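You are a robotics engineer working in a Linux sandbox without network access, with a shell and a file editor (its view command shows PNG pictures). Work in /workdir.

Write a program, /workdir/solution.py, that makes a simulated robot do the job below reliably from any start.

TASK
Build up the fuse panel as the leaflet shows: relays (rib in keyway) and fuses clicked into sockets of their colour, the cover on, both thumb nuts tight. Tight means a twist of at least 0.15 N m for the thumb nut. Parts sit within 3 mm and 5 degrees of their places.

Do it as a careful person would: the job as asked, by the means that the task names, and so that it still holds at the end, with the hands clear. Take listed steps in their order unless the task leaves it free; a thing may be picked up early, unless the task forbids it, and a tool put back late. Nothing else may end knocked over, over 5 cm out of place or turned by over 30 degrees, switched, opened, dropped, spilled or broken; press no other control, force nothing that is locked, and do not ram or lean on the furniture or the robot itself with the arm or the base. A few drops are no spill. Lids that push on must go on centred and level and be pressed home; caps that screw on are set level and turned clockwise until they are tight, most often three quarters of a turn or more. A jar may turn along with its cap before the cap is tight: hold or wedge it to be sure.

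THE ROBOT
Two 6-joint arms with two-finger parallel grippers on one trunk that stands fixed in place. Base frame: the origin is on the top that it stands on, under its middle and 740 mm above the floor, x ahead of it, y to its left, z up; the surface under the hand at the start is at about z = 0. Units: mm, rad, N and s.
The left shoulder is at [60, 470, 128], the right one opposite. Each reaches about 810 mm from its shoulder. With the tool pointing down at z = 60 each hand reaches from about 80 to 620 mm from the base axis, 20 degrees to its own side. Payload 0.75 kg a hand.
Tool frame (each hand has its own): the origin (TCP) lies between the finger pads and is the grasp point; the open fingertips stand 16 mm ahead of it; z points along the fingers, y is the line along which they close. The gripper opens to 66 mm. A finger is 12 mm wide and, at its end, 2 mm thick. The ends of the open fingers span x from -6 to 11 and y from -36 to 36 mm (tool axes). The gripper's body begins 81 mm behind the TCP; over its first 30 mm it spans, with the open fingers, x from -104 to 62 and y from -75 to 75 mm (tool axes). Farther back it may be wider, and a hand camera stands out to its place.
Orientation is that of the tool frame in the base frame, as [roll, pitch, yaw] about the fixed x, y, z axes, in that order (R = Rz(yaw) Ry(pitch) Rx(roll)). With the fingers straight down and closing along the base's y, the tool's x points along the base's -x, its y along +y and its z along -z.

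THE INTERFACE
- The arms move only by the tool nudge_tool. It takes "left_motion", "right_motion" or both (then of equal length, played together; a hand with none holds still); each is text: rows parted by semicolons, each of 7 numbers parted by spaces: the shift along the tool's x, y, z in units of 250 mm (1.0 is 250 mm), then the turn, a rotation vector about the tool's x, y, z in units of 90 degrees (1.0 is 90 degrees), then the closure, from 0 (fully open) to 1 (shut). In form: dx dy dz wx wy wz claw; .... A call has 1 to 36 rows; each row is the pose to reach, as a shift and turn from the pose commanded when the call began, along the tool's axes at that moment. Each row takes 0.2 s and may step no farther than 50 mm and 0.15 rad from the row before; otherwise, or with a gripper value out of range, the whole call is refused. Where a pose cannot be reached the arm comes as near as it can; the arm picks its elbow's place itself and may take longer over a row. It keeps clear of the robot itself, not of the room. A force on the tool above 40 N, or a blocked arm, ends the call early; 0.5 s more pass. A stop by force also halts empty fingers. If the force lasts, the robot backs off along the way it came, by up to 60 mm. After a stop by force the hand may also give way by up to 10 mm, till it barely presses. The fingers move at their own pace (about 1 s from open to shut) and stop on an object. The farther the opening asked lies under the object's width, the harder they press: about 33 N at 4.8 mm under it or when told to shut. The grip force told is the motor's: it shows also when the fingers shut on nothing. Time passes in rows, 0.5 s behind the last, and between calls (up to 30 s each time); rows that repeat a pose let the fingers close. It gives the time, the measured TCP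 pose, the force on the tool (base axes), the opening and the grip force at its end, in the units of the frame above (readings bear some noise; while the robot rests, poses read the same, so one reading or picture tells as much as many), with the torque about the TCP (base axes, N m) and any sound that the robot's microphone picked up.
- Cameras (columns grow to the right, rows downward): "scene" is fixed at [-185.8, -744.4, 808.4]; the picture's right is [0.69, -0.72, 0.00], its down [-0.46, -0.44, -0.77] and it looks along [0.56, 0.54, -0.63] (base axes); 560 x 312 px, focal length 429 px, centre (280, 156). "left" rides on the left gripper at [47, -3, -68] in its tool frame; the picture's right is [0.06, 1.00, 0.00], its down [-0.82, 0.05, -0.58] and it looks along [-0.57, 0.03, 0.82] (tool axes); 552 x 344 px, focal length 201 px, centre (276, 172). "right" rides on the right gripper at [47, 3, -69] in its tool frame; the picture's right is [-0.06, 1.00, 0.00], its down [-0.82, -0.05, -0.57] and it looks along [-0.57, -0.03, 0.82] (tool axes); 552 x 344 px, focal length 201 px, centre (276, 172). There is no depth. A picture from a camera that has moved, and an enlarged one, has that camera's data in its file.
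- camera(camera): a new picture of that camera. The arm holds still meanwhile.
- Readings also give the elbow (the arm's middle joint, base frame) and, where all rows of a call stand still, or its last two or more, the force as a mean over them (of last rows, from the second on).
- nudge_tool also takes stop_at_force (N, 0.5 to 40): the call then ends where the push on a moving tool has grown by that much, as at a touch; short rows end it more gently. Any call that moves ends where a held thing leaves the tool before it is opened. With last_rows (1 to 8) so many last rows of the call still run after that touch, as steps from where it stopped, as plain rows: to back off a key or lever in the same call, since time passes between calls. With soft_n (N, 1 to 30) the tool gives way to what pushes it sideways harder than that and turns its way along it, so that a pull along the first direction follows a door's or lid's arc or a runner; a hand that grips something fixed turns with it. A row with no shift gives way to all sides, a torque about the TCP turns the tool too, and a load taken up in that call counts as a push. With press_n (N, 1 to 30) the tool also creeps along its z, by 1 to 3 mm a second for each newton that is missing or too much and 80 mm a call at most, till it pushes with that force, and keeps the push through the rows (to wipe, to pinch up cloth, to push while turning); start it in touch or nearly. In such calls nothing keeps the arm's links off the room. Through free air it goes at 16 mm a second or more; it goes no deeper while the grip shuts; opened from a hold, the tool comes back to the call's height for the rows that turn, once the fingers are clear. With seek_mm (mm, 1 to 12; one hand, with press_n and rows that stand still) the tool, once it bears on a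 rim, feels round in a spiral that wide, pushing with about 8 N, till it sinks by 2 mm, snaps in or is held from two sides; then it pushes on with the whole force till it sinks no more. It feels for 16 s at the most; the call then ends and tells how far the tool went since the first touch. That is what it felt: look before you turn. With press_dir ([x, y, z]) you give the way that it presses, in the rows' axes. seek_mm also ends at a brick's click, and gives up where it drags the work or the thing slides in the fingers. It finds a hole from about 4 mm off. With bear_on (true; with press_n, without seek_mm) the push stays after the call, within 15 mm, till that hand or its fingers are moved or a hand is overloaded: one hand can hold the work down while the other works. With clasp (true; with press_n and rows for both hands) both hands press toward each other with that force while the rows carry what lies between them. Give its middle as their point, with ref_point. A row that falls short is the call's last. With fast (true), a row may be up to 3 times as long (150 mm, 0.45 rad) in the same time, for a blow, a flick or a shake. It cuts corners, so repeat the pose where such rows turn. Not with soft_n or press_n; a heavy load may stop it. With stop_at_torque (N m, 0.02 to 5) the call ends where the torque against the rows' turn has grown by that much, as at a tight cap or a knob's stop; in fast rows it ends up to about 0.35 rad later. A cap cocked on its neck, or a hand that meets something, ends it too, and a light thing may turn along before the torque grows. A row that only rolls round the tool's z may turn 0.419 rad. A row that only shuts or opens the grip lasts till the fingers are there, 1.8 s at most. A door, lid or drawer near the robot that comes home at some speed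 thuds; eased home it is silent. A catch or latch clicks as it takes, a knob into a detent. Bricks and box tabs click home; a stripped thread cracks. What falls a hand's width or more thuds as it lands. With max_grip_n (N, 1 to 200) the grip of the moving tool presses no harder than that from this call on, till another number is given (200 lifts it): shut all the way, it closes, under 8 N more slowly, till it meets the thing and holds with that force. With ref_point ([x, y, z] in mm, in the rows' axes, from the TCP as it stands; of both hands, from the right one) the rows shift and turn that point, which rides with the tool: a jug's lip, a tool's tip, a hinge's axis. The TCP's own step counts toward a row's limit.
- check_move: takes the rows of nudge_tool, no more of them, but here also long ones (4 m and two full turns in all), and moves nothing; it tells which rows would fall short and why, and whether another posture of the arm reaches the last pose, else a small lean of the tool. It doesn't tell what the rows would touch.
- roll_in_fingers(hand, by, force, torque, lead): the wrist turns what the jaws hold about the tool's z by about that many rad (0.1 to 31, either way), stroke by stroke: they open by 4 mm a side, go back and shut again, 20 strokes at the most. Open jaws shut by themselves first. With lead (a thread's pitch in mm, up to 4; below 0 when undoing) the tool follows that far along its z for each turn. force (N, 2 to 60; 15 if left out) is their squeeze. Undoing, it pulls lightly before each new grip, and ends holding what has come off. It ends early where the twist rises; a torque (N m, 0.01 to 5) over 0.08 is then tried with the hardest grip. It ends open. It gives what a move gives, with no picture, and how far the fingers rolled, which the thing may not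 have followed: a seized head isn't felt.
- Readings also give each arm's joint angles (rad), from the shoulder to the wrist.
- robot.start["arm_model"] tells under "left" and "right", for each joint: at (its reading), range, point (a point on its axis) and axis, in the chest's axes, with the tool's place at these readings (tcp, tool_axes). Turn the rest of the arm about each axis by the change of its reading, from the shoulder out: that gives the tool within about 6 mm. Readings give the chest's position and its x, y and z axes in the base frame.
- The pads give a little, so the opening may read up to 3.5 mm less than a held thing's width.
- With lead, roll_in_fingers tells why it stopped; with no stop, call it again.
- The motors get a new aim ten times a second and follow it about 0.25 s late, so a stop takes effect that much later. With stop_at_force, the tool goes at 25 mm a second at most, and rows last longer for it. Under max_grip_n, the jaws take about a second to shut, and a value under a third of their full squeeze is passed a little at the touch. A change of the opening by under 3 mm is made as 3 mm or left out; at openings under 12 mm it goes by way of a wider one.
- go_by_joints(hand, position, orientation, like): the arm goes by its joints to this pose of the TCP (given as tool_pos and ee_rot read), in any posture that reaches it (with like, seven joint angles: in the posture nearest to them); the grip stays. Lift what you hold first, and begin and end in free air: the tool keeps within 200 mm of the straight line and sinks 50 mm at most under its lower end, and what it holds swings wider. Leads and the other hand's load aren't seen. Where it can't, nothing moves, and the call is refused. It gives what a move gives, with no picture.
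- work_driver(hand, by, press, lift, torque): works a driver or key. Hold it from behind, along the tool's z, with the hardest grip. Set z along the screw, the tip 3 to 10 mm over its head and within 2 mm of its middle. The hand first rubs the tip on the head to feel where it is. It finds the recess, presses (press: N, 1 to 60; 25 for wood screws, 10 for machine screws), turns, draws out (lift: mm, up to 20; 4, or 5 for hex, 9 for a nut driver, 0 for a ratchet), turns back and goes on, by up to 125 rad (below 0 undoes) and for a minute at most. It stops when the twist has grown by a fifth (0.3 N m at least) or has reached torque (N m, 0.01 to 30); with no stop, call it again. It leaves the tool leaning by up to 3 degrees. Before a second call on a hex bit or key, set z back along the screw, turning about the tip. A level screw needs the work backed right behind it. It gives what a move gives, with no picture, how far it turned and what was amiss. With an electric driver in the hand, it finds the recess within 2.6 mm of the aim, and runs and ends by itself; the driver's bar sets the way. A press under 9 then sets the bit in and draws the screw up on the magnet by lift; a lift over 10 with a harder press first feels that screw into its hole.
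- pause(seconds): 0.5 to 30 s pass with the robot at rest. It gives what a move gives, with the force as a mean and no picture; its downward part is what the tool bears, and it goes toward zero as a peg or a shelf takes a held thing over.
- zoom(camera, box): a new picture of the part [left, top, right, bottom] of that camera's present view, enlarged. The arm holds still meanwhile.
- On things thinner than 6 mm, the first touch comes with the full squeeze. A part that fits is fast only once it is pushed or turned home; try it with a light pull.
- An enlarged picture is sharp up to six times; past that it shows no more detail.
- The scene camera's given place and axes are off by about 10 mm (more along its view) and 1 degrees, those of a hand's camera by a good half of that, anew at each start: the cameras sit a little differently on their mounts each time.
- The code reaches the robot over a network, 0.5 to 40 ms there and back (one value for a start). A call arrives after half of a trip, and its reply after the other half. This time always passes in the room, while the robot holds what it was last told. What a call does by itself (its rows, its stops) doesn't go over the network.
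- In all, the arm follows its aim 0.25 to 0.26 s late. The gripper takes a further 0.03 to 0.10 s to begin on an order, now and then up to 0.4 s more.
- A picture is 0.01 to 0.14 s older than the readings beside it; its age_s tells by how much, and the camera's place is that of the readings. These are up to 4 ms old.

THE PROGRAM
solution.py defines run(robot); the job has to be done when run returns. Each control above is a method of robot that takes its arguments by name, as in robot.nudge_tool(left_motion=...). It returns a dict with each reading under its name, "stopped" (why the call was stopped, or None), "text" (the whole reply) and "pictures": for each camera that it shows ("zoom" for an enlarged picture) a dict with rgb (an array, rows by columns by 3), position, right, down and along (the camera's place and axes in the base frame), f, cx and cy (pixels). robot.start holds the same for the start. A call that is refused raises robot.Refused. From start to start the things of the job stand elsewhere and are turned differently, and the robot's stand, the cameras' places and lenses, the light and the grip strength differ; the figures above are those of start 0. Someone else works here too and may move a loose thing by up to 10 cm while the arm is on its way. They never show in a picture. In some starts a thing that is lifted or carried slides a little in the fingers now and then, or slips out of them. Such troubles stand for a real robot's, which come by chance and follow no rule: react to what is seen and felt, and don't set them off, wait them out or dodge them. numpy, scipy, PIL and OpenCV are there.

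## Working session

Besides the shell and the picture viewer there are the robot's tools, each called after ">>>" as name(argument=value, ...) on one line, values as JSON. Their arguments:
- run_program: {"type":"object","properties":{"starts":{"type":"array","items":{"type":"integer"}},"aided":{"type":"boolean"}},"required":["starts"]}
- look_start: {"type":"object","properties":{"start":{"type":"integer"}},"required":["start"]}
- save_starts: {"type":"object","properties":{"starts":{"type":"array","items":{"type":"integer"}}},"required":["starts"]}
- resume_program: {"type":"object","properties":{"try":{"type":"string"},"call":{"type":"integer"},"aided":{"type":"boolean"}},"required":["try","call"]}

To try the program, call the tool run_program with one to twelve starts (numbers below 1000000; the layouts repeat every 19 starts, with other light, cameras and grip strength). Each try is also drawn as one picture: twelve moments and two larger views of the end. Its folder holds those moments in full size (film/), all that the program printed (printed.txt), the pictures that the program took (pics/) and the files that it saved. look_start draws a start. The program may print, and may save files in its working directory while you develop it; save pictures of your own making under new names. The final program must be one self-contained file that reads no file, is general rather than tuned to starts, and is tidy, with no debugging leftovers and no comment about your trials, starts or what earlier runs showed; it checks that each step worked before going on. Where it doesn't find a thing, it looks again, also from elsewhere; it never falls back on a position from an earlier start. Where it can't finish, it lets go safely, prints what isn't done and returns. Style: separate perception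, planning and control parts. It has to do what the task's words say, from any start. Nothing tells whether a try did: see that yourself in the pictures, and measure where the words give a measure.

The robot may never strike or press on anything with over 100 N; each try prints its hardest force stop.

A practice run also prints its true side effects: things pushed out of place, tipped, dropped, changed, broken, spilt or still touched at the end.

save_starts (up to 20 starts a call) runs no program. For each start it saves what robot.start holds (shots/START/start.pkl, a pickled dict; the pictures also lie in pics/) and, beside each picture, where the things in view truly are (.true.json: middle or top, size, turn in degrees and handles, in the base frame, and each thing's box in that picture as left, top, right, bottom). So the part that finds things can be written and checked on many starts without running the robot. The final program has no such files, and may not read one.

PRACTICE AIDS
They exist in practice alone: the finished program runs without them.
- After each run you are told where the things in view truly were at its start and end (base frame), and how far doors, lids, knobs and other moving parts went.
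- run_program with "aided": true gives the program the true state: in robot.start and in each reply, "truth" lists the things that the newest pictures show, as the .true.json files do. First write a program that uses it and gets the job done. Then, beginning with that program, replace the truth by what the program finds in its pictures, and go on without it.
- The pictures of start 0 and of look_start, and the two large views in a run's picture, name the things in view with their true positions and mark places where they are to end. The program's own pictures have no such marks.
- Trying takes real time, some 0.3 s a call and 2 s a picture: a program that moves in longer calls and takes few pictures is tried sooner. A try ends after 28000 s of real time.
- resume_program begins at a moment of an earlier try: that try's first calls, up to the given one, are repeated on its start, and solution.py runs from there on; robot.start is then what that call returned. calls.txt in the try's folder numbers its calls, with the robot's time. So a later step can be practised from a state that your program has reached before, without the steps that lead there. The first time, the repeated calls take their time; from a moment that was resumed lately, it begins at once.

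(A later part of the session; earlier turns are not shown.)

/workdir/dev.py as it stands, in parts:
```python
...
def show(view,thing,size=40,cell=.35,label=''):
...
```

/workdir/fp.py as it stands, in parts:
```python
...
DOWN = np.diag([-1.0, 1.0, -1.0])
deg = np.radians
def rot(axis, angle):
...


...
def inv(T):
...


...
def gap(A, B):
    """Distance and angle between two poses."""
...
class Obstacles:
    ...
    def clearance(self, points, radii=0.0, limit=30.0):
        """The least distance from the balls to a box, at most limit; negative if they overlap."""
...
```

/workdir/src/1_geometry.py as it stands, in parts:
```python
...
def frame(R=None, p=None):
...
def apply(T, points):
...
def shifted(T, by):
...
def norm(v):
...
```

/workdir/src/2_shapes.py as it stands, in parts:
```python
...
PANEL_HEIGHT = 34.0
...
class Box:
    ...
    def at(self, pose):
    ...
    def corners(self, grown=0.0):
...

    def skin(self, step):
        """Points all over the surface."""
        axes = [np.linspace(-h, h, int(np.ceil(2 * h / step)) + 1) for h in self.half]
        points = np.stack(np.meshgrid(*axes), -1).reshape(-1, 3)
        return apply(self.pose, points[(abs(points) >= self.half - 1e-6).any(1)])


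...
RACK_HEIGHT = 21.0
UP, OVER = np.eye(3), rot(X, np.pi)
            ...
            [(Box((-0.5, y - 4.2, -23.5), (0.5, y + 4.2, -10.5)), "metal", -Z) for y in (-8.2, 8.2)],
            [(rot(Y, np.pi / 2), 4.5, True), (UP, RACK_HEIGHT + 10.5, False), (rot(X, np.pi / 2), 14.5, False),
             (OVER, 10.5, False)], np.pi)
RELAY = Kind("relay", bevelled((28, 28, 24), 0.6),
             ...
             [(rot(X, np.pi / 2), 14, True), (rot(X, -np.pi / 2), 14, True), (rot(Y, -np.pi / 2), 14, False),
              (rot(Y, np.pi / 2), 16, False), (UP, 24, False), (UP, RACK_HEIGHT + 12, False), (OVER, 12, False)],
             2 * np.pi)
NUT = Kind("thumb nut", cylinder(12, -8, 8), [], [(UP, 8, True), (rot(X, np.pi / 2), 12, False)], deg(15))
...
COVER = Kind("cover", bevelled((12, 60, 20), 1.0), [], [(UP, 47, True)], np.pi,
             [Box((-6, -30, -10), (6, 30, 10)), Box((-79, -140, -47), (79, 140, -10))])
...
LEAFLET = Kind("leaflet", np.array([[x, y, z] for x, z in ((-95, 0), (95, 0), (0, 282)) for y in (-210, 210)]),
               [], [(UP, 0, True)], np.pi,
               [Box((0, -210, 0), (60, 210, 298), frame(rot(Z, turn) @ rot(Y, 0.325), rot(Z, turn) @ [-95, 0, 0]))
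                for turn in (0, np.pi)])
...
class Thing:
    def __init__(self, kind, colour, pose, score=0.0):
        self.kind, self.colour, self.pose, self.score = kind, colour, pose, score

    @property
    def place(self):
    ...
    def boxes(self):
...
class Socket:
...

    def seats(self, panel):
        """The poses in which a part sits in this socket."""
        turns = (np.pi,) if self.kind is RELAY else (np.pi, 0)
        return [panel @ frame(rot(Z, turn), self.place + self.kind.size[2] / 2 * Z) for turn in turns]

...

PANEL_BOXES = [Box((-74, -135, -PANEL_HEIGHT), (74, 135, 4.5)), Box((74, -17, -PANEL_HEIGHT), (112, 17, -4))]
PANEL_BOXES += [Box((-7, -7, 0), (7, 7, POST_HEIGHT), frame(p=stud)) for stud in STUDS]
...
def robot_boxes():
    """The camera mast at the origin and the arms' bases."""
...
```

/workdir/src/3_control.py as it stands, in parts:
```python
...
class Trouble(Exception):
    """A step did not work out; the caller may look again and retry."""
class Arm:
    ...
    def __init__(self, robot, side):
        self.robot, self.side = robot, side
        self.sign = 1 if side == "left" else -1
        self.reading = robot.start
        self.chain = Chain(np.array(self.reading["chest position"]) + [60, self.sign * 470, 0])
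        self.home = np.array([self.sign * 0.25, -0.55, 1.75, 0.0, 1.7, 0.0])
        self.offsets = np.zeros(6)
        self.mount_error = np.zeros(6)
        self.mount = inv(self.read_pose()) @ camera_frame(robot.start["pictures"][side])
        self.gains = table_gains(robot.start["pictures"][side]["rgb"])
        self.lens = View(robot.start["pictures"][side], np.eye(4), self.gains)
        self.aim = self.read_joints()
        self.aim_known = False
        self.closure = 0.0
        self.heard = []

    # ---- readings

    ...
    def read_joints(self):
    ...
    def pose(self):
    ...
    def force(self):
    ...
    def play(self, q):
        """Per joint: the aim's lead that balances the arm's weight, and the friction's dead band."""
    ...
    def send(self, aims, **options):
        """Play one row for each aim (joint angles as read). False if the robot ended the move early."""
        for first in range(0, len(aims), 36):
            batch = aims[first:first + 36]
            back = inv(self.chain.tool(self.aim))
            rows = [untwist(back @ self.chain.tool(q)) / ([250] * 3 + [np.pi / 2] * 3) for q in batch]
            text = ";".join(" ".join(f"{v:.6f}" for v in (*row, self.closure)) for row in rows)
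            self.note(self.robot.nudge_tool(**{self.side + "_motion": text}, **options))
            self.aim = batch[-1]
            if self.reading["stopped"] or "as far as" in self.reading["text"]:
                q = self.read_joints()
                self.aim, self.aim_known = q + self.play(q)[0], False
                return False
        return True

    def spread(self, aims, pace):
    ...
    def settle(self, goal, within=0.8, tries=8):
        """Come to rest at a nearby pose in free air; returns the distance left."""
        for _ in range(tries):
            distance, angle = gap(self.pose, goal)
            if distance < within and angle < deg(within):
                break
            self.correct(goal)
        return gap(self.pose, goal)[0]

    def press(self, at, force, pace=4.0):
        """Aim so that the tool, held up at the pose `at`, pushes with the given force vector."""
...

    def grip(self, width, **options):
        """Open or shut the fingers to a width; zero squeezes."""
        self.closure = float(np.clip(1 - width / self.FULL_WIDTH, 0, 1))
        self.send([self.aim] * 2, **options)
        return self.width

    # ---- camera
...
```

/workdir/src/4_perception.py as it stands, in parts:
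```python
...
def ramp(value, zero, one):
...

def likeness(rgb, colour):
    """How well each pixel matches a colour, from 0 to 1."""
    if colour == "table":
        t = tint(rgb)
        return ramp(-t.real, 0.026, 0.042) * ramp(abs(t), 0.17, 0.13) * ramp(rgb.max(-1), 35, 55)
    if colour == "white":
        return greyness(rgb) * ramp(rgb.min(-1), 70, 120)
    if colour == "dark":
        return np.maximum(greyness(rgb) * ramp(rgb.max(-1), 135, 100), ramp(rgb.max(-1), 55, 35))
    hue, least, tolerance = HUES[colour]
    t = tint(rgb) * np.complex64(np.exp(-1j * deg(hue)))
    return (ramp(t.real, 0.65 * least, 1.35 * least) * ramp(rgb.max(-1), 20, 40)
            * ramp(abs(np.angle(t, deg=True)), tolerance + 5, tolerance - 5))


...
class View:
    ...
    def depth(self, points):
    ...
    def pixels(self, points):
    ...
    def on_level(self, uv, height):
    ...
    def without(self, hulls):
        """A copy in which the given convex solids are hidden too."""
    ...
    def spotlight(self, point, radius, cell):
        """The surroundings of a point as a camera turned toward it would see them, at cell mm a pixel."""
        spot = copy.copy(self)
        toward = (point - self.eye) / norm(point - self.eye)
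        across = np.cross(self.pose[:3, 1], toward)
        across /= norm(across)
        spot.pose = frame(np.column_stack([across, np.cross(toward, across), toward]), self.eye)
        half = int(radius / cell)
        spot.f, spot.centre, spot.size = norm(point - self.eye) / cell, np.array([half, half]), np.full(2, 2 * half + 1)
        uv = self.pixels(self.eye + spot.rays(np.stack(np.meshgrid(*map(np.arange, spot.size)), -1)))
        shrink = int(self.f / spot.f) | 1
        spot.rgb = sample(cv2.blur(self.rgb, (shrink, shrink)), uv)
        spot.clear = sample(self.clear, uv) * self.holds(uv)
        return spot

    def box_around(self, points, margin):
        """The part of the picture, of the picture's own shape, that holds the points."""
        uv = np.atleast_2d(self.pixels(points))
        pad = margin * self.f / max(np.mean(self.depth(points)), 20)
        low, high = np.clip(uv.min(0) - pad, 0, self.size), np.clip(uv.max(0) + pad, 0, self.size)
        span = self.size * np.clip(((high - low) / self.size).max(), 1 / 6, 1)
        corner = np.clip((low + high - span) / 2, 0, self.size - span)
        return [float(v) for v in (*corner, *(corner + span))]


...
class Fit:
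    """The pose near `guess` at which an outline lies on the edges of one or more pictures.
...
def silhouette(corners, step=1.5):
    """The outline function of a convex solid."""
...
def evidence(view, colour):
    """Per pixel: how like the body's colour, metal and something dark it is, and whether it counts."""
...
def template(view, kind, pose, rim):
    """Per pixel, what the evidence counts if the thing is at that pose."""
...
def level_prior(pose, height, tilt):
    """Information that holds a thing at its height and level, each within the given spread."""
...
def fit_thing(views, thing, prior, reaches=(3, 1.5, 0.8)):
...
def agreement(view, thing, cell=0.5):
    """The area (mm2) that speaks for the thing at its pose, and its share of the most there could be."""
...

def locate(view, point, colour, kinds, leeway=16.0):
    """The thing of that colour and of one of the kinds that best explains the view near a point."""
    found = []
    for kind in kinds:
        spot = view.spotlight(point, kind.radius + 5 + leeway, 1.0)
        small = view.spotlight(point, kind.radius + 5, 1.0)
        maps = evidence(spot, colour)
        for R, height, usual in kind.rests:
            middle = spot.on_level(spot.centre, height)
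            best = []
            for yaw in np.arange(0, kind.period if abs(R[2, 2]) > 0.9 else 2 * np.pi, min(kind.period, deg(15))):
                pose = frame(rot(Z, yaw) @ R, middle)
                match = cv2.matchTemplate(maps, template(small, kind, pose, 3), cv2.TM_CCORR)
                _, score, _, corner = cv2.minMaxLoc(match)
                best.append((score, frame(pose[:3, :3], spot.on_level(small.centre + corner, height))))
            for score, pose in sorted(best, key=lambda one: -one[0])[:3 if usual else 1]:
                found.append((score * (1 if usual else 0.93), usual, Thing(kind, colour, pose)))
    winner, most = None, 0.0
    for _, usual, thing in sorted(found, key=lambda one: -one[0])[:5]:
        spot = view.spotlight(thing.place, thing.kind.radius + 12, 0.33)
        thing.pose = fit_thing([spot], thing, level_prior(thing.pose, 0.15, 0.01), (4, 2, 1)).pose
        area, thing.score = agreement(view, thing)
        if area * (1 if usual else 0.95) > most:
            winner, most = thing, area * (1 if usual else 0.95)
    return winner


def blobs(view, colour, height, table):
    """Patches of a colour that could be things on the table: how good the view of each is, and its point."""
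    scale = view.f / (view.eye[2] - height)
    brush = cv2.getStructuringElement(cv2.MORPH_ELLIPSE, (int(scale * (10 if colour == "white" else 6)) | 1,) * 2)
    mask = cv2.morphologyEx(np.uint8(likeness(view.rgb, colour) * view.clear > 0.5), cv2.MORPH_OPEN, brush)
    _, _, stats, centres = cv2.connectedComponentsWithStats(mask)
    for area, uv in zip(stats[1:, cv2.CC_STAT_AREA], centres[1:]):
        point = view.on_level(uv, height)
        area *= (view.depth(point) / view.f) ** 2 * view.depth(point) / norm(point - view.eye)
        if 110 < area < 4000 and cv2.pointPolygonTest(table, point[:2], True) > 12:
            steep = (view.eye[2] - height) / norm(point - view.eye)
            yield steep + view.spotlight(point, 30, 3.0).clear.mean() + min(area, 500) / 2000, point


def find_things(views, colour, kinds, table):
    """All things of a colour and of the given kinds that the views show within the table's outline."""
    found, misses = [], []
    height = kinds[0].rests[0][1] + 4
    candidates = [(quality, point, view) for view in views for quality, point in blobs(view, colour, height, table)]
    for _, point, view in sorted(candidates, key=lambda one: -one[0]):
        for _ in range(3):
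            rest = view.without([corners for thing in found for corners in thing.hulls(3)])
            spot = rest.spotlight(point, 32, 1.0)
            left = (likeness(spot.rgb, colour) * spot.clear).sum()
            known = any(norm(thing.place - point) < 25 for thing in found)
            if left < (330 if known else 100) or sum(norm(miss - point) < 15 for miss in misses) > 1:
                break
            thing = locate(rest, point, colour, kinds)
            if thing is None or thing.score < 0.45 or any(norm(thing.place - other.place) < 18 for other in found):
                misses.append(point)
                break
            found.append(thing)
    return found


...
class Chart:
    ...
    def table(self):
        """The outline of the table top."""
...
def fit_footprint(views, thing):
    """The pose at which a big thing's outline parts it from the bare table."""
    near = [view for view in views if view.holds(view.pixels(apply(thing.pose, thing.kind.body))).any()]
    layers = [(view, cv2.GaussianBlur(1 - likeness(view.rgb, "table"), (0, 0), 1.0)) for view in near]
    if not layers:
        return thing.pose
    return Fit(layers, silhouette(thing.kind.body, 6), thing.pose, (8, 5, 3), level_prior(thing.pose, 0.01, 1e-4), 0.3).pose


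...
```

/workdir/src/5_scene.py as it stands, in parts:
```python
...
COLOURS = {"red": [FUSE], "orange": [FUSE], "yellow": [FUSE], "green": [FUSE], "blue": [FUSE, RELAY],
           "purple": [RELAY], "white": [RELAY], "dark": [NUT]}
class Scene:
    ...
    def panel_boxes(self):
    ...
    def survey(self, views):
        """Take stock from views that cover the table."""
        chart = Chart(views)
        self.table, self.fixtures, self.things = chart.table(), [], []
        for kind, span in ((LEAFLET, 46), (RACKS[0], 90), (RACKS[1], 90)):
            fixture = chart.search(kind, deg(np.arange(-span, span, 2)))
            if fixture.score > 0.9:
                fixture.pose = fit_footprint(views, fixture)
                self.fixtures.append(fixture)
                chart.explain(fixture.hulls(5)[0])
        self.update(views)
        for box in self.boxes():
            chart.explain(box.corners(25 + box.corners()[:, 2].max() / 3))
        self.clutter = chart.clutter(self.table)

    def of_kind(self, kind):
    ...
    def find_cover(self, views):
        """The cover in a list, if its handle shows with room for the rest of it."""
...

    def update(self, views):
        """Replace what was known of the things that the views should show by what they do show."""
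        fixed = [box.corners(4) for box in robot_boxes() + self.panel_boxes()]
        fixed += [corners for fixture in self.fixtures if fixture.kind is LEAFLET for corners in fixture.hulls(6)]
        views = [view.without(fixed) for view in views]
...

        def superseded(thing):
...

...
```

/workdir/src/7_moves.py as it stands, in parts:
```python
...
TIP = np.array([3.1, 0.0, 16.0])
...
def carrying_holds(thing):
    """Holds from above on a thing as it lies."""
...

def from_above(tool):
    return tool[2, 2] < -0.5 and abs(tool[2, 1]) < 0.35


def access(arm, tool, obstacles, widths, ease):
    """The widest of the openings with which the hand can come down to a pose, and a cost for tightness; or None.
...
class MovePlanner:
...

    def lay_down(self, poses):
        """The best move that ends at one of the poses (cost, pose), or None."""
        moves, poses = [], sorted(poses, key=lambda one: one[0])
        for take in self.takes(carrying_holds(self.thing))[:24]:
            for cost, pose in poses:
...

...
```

```bash
cd /workdir; python3 - <<'E'
import re
# ---------- shapes
s=open('src/2_shapes.py').read()
s=s.replace('''[(rot(Y, np.pi / 2), 4.5, True), (UP, RACK_HEIGHT + 10.5, False), (rot(X, np.pi / 2), 14.5, False),
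             (OVER, 10.5, False)], np.pi)''','''[(rot(Y, np.pi / 2), 4.5, True), (rot(X, np.pi / 2), 14.5, False), (OVER, 10.5, False), (UP, 23.5, False)],
            np.pi)''')
s=s.replace('''(UP, 24, False), (UP, RACK_HEIGHT + 12, False), (OVER, 12, False)],
             2 * np.pi)''','''(OVER, 12, False), (UP, 24, False)], 2 * np.pi)''')
s=s.replace('''        self.kind, self.colour, self.pose, self.score = kind, colour, pose, score
''','''        self.kind, self.colour, self.pose, self.score = kind, colour, pose, score
        self.checked = False
''')
s=s.replace('''    def skin(self, step):''','''    def beside(self, point):
        """How far a point lies outside the box, seen from above; negative within."""
        return (abs(apply(inv(self.pose), point)) - self.half)[:2].max()

    def skin(self, step):''')
s=s.replace('''    def seats(self, panel):''','''    def suits(self, thing):
        return thing.kind is self.kind and thing.colour == self.colour

    def label_box(self, panel):
        return Box((*-self.label_half, 0), (*self.label_half, 0), panel @ frame(p=self.label))

    def seats(self, panel):''')
open('src/2_shapes.py','w').write(s)

# ---------- perception
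s=open('src/4_perception.py').read()
s=s.replace('''def likeness(rgb, colour):
    """How well each pixel matches a colour, from 0 to 1."""''','''def likeness(rgb, colour, vivid=1.0):
    """How well each pixel matches a colour, from 0 to 1; with vivid below 1, paler shades count too."""''')
s=s.replace("ramp(t.real, 0.65 * least, 1.35 * least)","ramp(t.real, 0.65 * least * vivid, 1.35 * least * vivid)")
a=s.index("def locate("); b=s.index("def blobs(")
s=s[:a]+'''class Matcher:
    """Slides the templates of a kind of thing over the surroundings of a point."""

    def __init__(self, view, point, colour, kind, leeway):
        self.kind = kind
        self.wide, self.narrow = (view.spotlight(point, kind.radius + 5 + extra, 1.0) for extra in (leeway, 0))
        self.maps = evidence(self.wide, colour)

    def match(self, pose):
        """For the thing at a pose on the line of sight: the best score, and the pose shifted there on its level."""
        scores = cv2.matchTemplate(self.maps, template(self.narrow, self.kind, pose, 3), cv2.TM_CCORR)
        _, score, _, corner = cv2.minMaxLoc(scores)
        return score, frame(pose[:3, :3], self.wide.on_level(self.narrow.centre + corner, pose[2, 3]))


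def settle_on_edges(view, thing):
    """Refine the pose of a thing that rests on a level; returns the area that speaks for it."""
    spot = view.spotlight(thing.place, thing.kind.radius + 12, 0.33)
    thing.pose = fit_thing([spot], thing, level_prior(thing.pose, 0.15, 0.01), (4, 2, 1)).pose
    area, thing.score = agreement(view, thing)
    return area


def rests_along(view, point, kind, supports):
    """The ways a thing can rest on the line of sight to a point, on the table or on one of the supports."""
    uv = view.pixels(point)
    for R, height, usual in kind.rests:
        middle = view.on_level(uv, height)
        if all(support.beside(middle) > -5 for support in supports):
            yield R, middle, usual
        for support in supports:
            sunk = kind.size[2] / 2 if R is UP else height
            middle = view.on_level(uv, support.corners()[:, 2].max() + sunk)
            if support.beside(middle) < 3:
                yield R, middle, False


def locate(view, point, colour, kinds, supports=()):
    """The thing of that colour and of one of the kinds that best explains the view near a point, or None."""
    found = []
    for kind in kinds:
        matcher = Matcher(view, point, colour, kind, 16)
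        for R, middle, usual in rests_along(view, point, kind, supports):
            yaws = np.arange(0, kind.period if abs(R[2, 2]) > 0.9 else 2 * np.pi, deg(15))
            best = sorted((matcher.match(frame(rot(Z, yaw) @ R, middle)) for yaw in yaws), key=lambda one: -one[0])
            trust = 1 if usual else 0.92
            found += [(score * trust, trust, Thing(kind, colour, pose)) for score, pose in best[:3 if usual else 1]]
    rated = [(settle_on_edges(view, thing) * trust, thing) for _, trust, thing in sorted(found, key=lambda one: -one[0])[:5]]
    return max(rated, key=lambda one: one[0], default=(0, None))[1]


def find_again(view, thing, leeway=14):
    """The thing as it shows in the view, near where it was and turned much the same."""
    matcher = Matcher(view, thing.place, thing.colour, thing.kind, leeway)
    again = Thing(thing.kind, thing.colour, matcher.match(thing.pose)[1])
    settle_on_edges(view, again)
    return again


def fit_in_hand(views, thing, grip):
    """The pose in the tool's frame at which a held thing shows, given a guess, and the share of its outline that fits.

    The views are of the same part of the picture; only what they have in common counts, which leaves out the background.
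    """
    view = copy.copy(views[-1])
    view.pose = inv(view.tool) @ view.pose
    image = cv2.GaussianBlur(np.min([likeness(one.rgb, thing.colour, 0.6) for one in views], 0), (0, 0), 1.0)
    sight, closing = apply(inv(grip), view.eye), grip[1, :3]
    sight /= norm(sight)
    prior = np.diag([0.02] * 3 + [3000.0] * 3)
    prior[:3, :3] += 100 * np.outer(sight, sight)
    prior[3:, 3:] -= 2970 * np.outer(closing, closing)
    across = grip[:3, :3] @ np.cross(sight, closing)
    fits = []
    for shift, turn in itertools.product((0, 4, -4, 9, -9), deg([0, 12, -12])):
        guess = frame(rot(Y, turn) @ grip[:3, :3], grip[:3, 3] + shift * across)
        fits.append(Fit([(view, image)], silhouette(thing.kind.body), guess, (4, 2, 1, 0.6), prior, 0.2))
        if fits[-1].share > 0.85:
            break
    best = max(fits, key=lambda fit: fit.share - gap(fit.pose, grip)[1] / 5)
    return best.pose, best.share


'''+s[b:]
s=s.replace("def find_things(views, colour, kinds, table):","def find_things(views, colour, kinds, table, supports=()):")
s=s.replace("thing = locate(rest, point, colour, kinds)","thing = locate(rest, point, colour, kinds, supports)")
s=s.replace('''    return Fit(layers, silhouette(thing.kind.body, 6), thing.pose, (8, 5, 3), level_prior(thing.pose, 0.01, 1e-4), 0.3).pose''','''    prior = level_prior(thing.pose, 0.01, 1e-4) + np.diag([0.3, 0.3, 0, 0, 0, 3e4])
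    return Fit(layers, silhouette(thing.kind.body, 6), thing.pose, (8, 5, 3), prior, 0.3).pose''')
s=s.replace('''    near = [view for view in views if view.holds(view.pixels(apply(thing.pose, thing.kind.body))).any()]''','''    skin = np.vstack([box.skin(30) for box in thing.boxes()])
    near = [view for view in views if (view.holds(view.pixels(skin)) & (view.depth(skin) > 30)).any()]''')
open('src/4_perception.py','w').write(s)

# ---------- scene
s=open('src/5_scene.py').read()
a=s.index("    def update(self, views):")
s=s[:a]+'''    def distractions(self, colour):
        """Convex solids that could pass for a loose thing of that colour, or that hide the table."""
        hulls = [box.corners(4) for box in robot_boxes() + [WIRES.at(self.panel)]]
        for socket in self.sockets:
            if socket.filled:
                hulls.append(socket.kind.boxes[0].at(socket.seats(self.panel)[0]).corners(3))
            if socket.colour == colour:
                hulls.append(socket.label_box(self.panel).corners(3))
        for thing in self.fixtures + self.of_kind(COVER):
            if thing.kind is LEAFLET or colour in ("white", "dark"):
                hulls += thing.hulls(6 if thing.kind is LEAFLET else 3)
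        return hulls + [box.corners(4) for box in self.panel_boxes() if colour == "dark"]

    def update(self, views, close=False):
        """Replace what was known of the things that the views should show by what they do show."""
        racks = [fixture for fixture in self.fixtures if fixture.kind is not LEAFLET]
        for rack in racks if close else ():
            rack.pose = fit_footprint(views, rack)
        if not self.of_kind(COVER):
            self.things += self.find_cover([view.without(self.distractions("dark")) for view in views])
        supports = [rack.boxes()[0] for rack in racks] + self.panel_boxes()[:1]
        found, kept = [], self.of_kind(COVER)
        for colour, kinds in COLOURS.items():
            hulls = self.distractions(colour)
            hulls += [corners for thing in found if colour in ("white", "dark") for corners in thing.hulls(3)]
            cleared = [view.without(hulls) for view in views]
            found += find_things(cleared, colour, kinds, self.table, supports)
            for thing in self.things:
                if thing.colour == colour and thing.kind in kinds:
                    replaced = any(other.colour == colour and norm(other.place - thing.place) < 22 for other in found)
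                    if not replaced and all(view.shows(thing.place) < 0.8 for view in cleared):
                        kept.append(thing)
        for thing in found:
            thing.checked = close and max(view.shows(thing.place, 30) for view in views) > 0.9
        self.things = found + kept
'''
s=s.replace('''        self.update(views)
        for box''','''        self.update(views)
        for box''')
open('src/5_scene.py','w').write(s)
s=open('src/2_shapes.py').read()
s=s.replace("PANEL_BOXES = [Box((-74, -135, -PANEL_HEIGHT), (74, 135, 4.5)), Box((74, -17, -PANEL_HEIGHT), (112, 17, -4))]","WIRES = Box((74, -17, -PANEL_HEIGHT), (116, 17, -4))\nPANEL_BOXES = [Box((-74, -135, -PANEL_HEIGHT), (74, 135, 4.5)), WIRES]")
open('src/2_shapes.py','w').write(s)
s=open('src/4_perception.py').read()
s=s.replace('''    def box_around(self''','''    def shows(self, point, radius=22):
        """The share of a point's surroundings that is in the picture and not hidden."""
        return self.spotlight(point, radius, 3.0).clear.mean() if self.depth(point) > 30 else 0.0

    def box_around(self''')
s=s.replace("view.spotlight(point, 30, 3.0).clear.mean()","view.shows(point, 30)")
s=s.replace('''        shrink = int(self.f / spot.f) | 1
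''','''        shrink = min(int(self.f / spot.f) | 1, 9)
''')
open('src/4_perception.py','w').write(s)

# ---------- control
s=open('src/3_control.py').read()
s=s.replace("        self.heard = []\n","        self.heard = []\n        self.held_width = 0.0\n",1)
s=s.replace('''            if self.reading["stopped"] or "as far as" in self.reading["text"]:
                q = self.read_joints()
                self.aim, self.aim_known = q + self.play(q)[0], False
                return False
        return True
''','''            short = self.reading["stopped"] or "as far as" in self.reading["text"]
            if short:
                q = self.read_joints()
                self.aim, self.aim_known = q + self.play(q)[0], False
            if self.width < self.held_width - 5:
                self.held_width = 0.0
                raise Trouble("a thing slipped from the fingers")
            if short:
                return False
        return True
''')
s=s.replace('''        """Come to rest at a nearby pose in free air; returns the distance left."""
        for _ in range(tries):
            distance, angle = gap(self.pose, goal)
            if distance < within and angle < deg(within):
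                break
''','''        """Come to rest at a nearby pose in free air, giving up at a touch; returns the distance left."""
        for _ in range(tries):
            distance, angle = gap(self.pose, goal)
            if distance < within and angle < deg(within) or self.force[2] > 9 or norm(self.force) > 16:
                break
''')
s=s.replace('''    def grip(self, width, **options):
        """Open or shut the fingers to a width; zero squeezes."""
        self.closure = float(np.clip(1 - width / self.FULL_WIDTH, 0, 1))
        self.send([self.aim] * 2, **options)
        return self.width
''','''    def relax(self):
        self.press(self.pose, np.zeros(3))

    def grip(self, width):
        """Open or shut the fingers to a width; zero squeezes."""
        self.closure, self.held_width = float(np.clip(1 - width / self.FULL_WIDTH, 0, 1)), 0.0
        self.send([self.aim] * 2)

    def grasp(self):
        """Shut the fingers on a thing; from now on every move checks that it is still there."""
        self.grip(0)
        self.held_width = self.width if self.width > 5 else 0.0
        return self.held_width
''')
open('src/3_control.py','w').write(s)

# ---------- planning
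s=open('src/7_moves.py').read()
s=s.replace('''    def lay_down(self, poses):
        """The best move that ends at one of the poses (cost, pose), or None."""
        moves, poses = [], sorted(poses, key=lambda one: one[0])
        for take in self.takes(carrying_holds(self.thing))[:24]:''','''    def lay_down(self, poses, takes=None):
        """The best move that ends at one of the poses (cost, pose), or None."""
        moves, poses = [], sorted(poses, key=lambda one: one[0])
        for take in takes or self.takes(carrying_holds(self.thing))[:24]:''')
s+='''
    def ease_of_taking(self, pose):
        """The cost of the first way found to take the thing at a pose; infinite if there is none."""
        moved = Thing(self.thing.kind, self.thing.colour, pose)
        holds = sorted(carrying_holds(moved), key=lambda hold: hold.cost)
        takes = (self.take(pose, arm, hold, 0.05) for hold in holds for arm in self.obstacles)
        return min([take.cost for take in itertools.islice(filter(None, takes), 4)], default=np.inf)

    def drag(self):
        """How to slide the thing, with shut fingertips on its top, to where it can be taken: arm, tool pose, shift."""
        place, obstacles = self.thing.place, next(iter(self.obstacles.values()))
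        top = np.r_[place[:2], apply(self.thing.pose, self.thing.kind.body)[:, 2].max()]
        tight = min(obstacles.clearance(place[None]), 14) - 1
        shifts = []
        for length, turn in itertools.product((20, 40, 65, 95), deg(np.arange(0, 360, 15))):
            shift = rot(Z, turn) @ X * length
            if obstacles.clearance(place + np.linspace(0, 1, 12)[:, None] * shift) > tight:
                shifts.append((length / 6 - obstacles.clearance((place + shift)[None], 0, 45), shift))
        leans = itertools.product(deg(np.arange(0, 360, 30)), deg([0, 15, -15, 30, -30, 45]), deg([0, 15, -15, 30, -30]))
        turns = [rot(Z, heading) @ DOWN @ rot(X, aside) @ rot(Y, lean) for heading, lean, aside in leans]
        touches = []
        for arm, R in itertools.product(self.obstacles, turns):
            tool = frame(R, top - R @ lowest_tip(R))
            if found := access(arm, tool, self.obstacles[arm], [0], 0.03):
                touches.append((found[1] + 1 + R[2, 2], arm, tool))
        for _, shift in sorted(shifts, key=lambda one: one[0]):
            for _, arm, tool in sorted(touches, key=lambda one: one[0])[:60]:
                if all(access(arm, shifted(tool, share * shift), self.obstacles[arm], [0], 0.03) for share in (1, 0.75, 0.5, 0.25)):
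                    return arm, tool, shift
        return None
'''
s=s.replace('''def from_above(tool):''','''def lowest_tip(R):
    """The point of the shut fingertips that touches first when the tool comes down turned by R."""
    return TIP - np.clip(R[2] * 8, -1, 1) * [5.1, 2, 0]


def from_above(tool):''')
open('src/7_moves.py','w').write(s)
E
python3 build.py; export OMP_NUM_THREADS=1 OPENBLAS_NUM_THREADS=1
(python3 t6.py 0 1 2 3 4) > tmp/a.txt 2>&1 & (python3 t6b.py 5 6 7 8 9) > tmp/b.txt 2>&1; wait; cat tmp/a.txt tmp/b.txt
```

```text
0 28s fix [1.16, 1.92, 1.81] missing {} extra {} clutter 1 low [] odd [('dark thumb nut', 12.0)]
1 30s fix [1.54, 1.74, 1.72] missing {} extra {'white relay': 4} clutter 1 low [('white relay', 0.52), ('white relay', 0.54)] odd [('white relay', 53.0), ('white relay', 52.0), ('white relay', 53.0), ('white relay', 53.0)]
2 27s fix [1.56, 1.82, 1.77] missing {} extra {'white relay': 3} clutter 1 low [('white relay', 0.56), ('white relay', 0.47), ('white relay', 0.46)] odd [('white relay', 52.0), ('white relay', 50.0), ('white relay', 53.0)]
3 25s fix [1.67, 1.94, 1.68] missing {} extra {} clutter 1 low [('purple relay', 0.55)] odd []
4 26s fix [1.61, 1.9, 1.74] missing {} extra {'white relay': 1} clutter 1 low [('white relay', 0.45)] odd []
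5 26s fix [1.53, 1.85, 1.7] missing {} extra {'white relay': 1} clutter 1 low [('white relay', 0.46)] odd [('white relay', 50.0)]
6 25s fix [1.56, 1.9, 1.79] missing {} extra {'white relay': 1} clutter 1 low [('white relay', 0.55), ('white relay', 0.54)] odd [('white relay', 51.0)]
7 26s fix [1.47, 1.88, 1.74] missing {} extra {'white relay': 1} clutter 1 low [('purple relay', 0.52), ('white relay', 0.55), ('dark thumb nut', 0.59), ('dark cover', 0.46)] odd [('white relay', 52.0), ('dark thumb nut', 12.0)]
8 24s fix [1.59, 1.84, 1.77] missing {} extra {'white relay': 1} clutter 1 low [('white relay', 0.45)] odd []
9 30s fix [1.52, 1.86, 1.67] missing {} extra {} clutter 1 low [('yellow fuse', 0.54), ('dark thumb nut', 0.55)] odd [('purple relay', 33.0)]
```

```bash
cd /workdir; ls; wc -l src/*.py
```

```text
__pycache__
build.py
dev.py
devlog.py
exp1.py
exp2.py
exp3.py
exp4.py
explib.py
fp.py
grid.py
kin.py
old
pics
rect.py
runs
sh.py
shots
solution.py
src
start0
t1.py
t2.py
t3.py
t4.py
t5.py
t6.py
t6b.py
t7.py
tmp
vis0.py
  120 src/1_geometry.py
  191 src/2_shapes.py
  216 src/3_control.py
  606 src/4_perception.py
   90 src/5_scene.py
  129 src/6_planning.py
  202 src/7_moves.py
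  112 src/8_job.py
 1666 total
```

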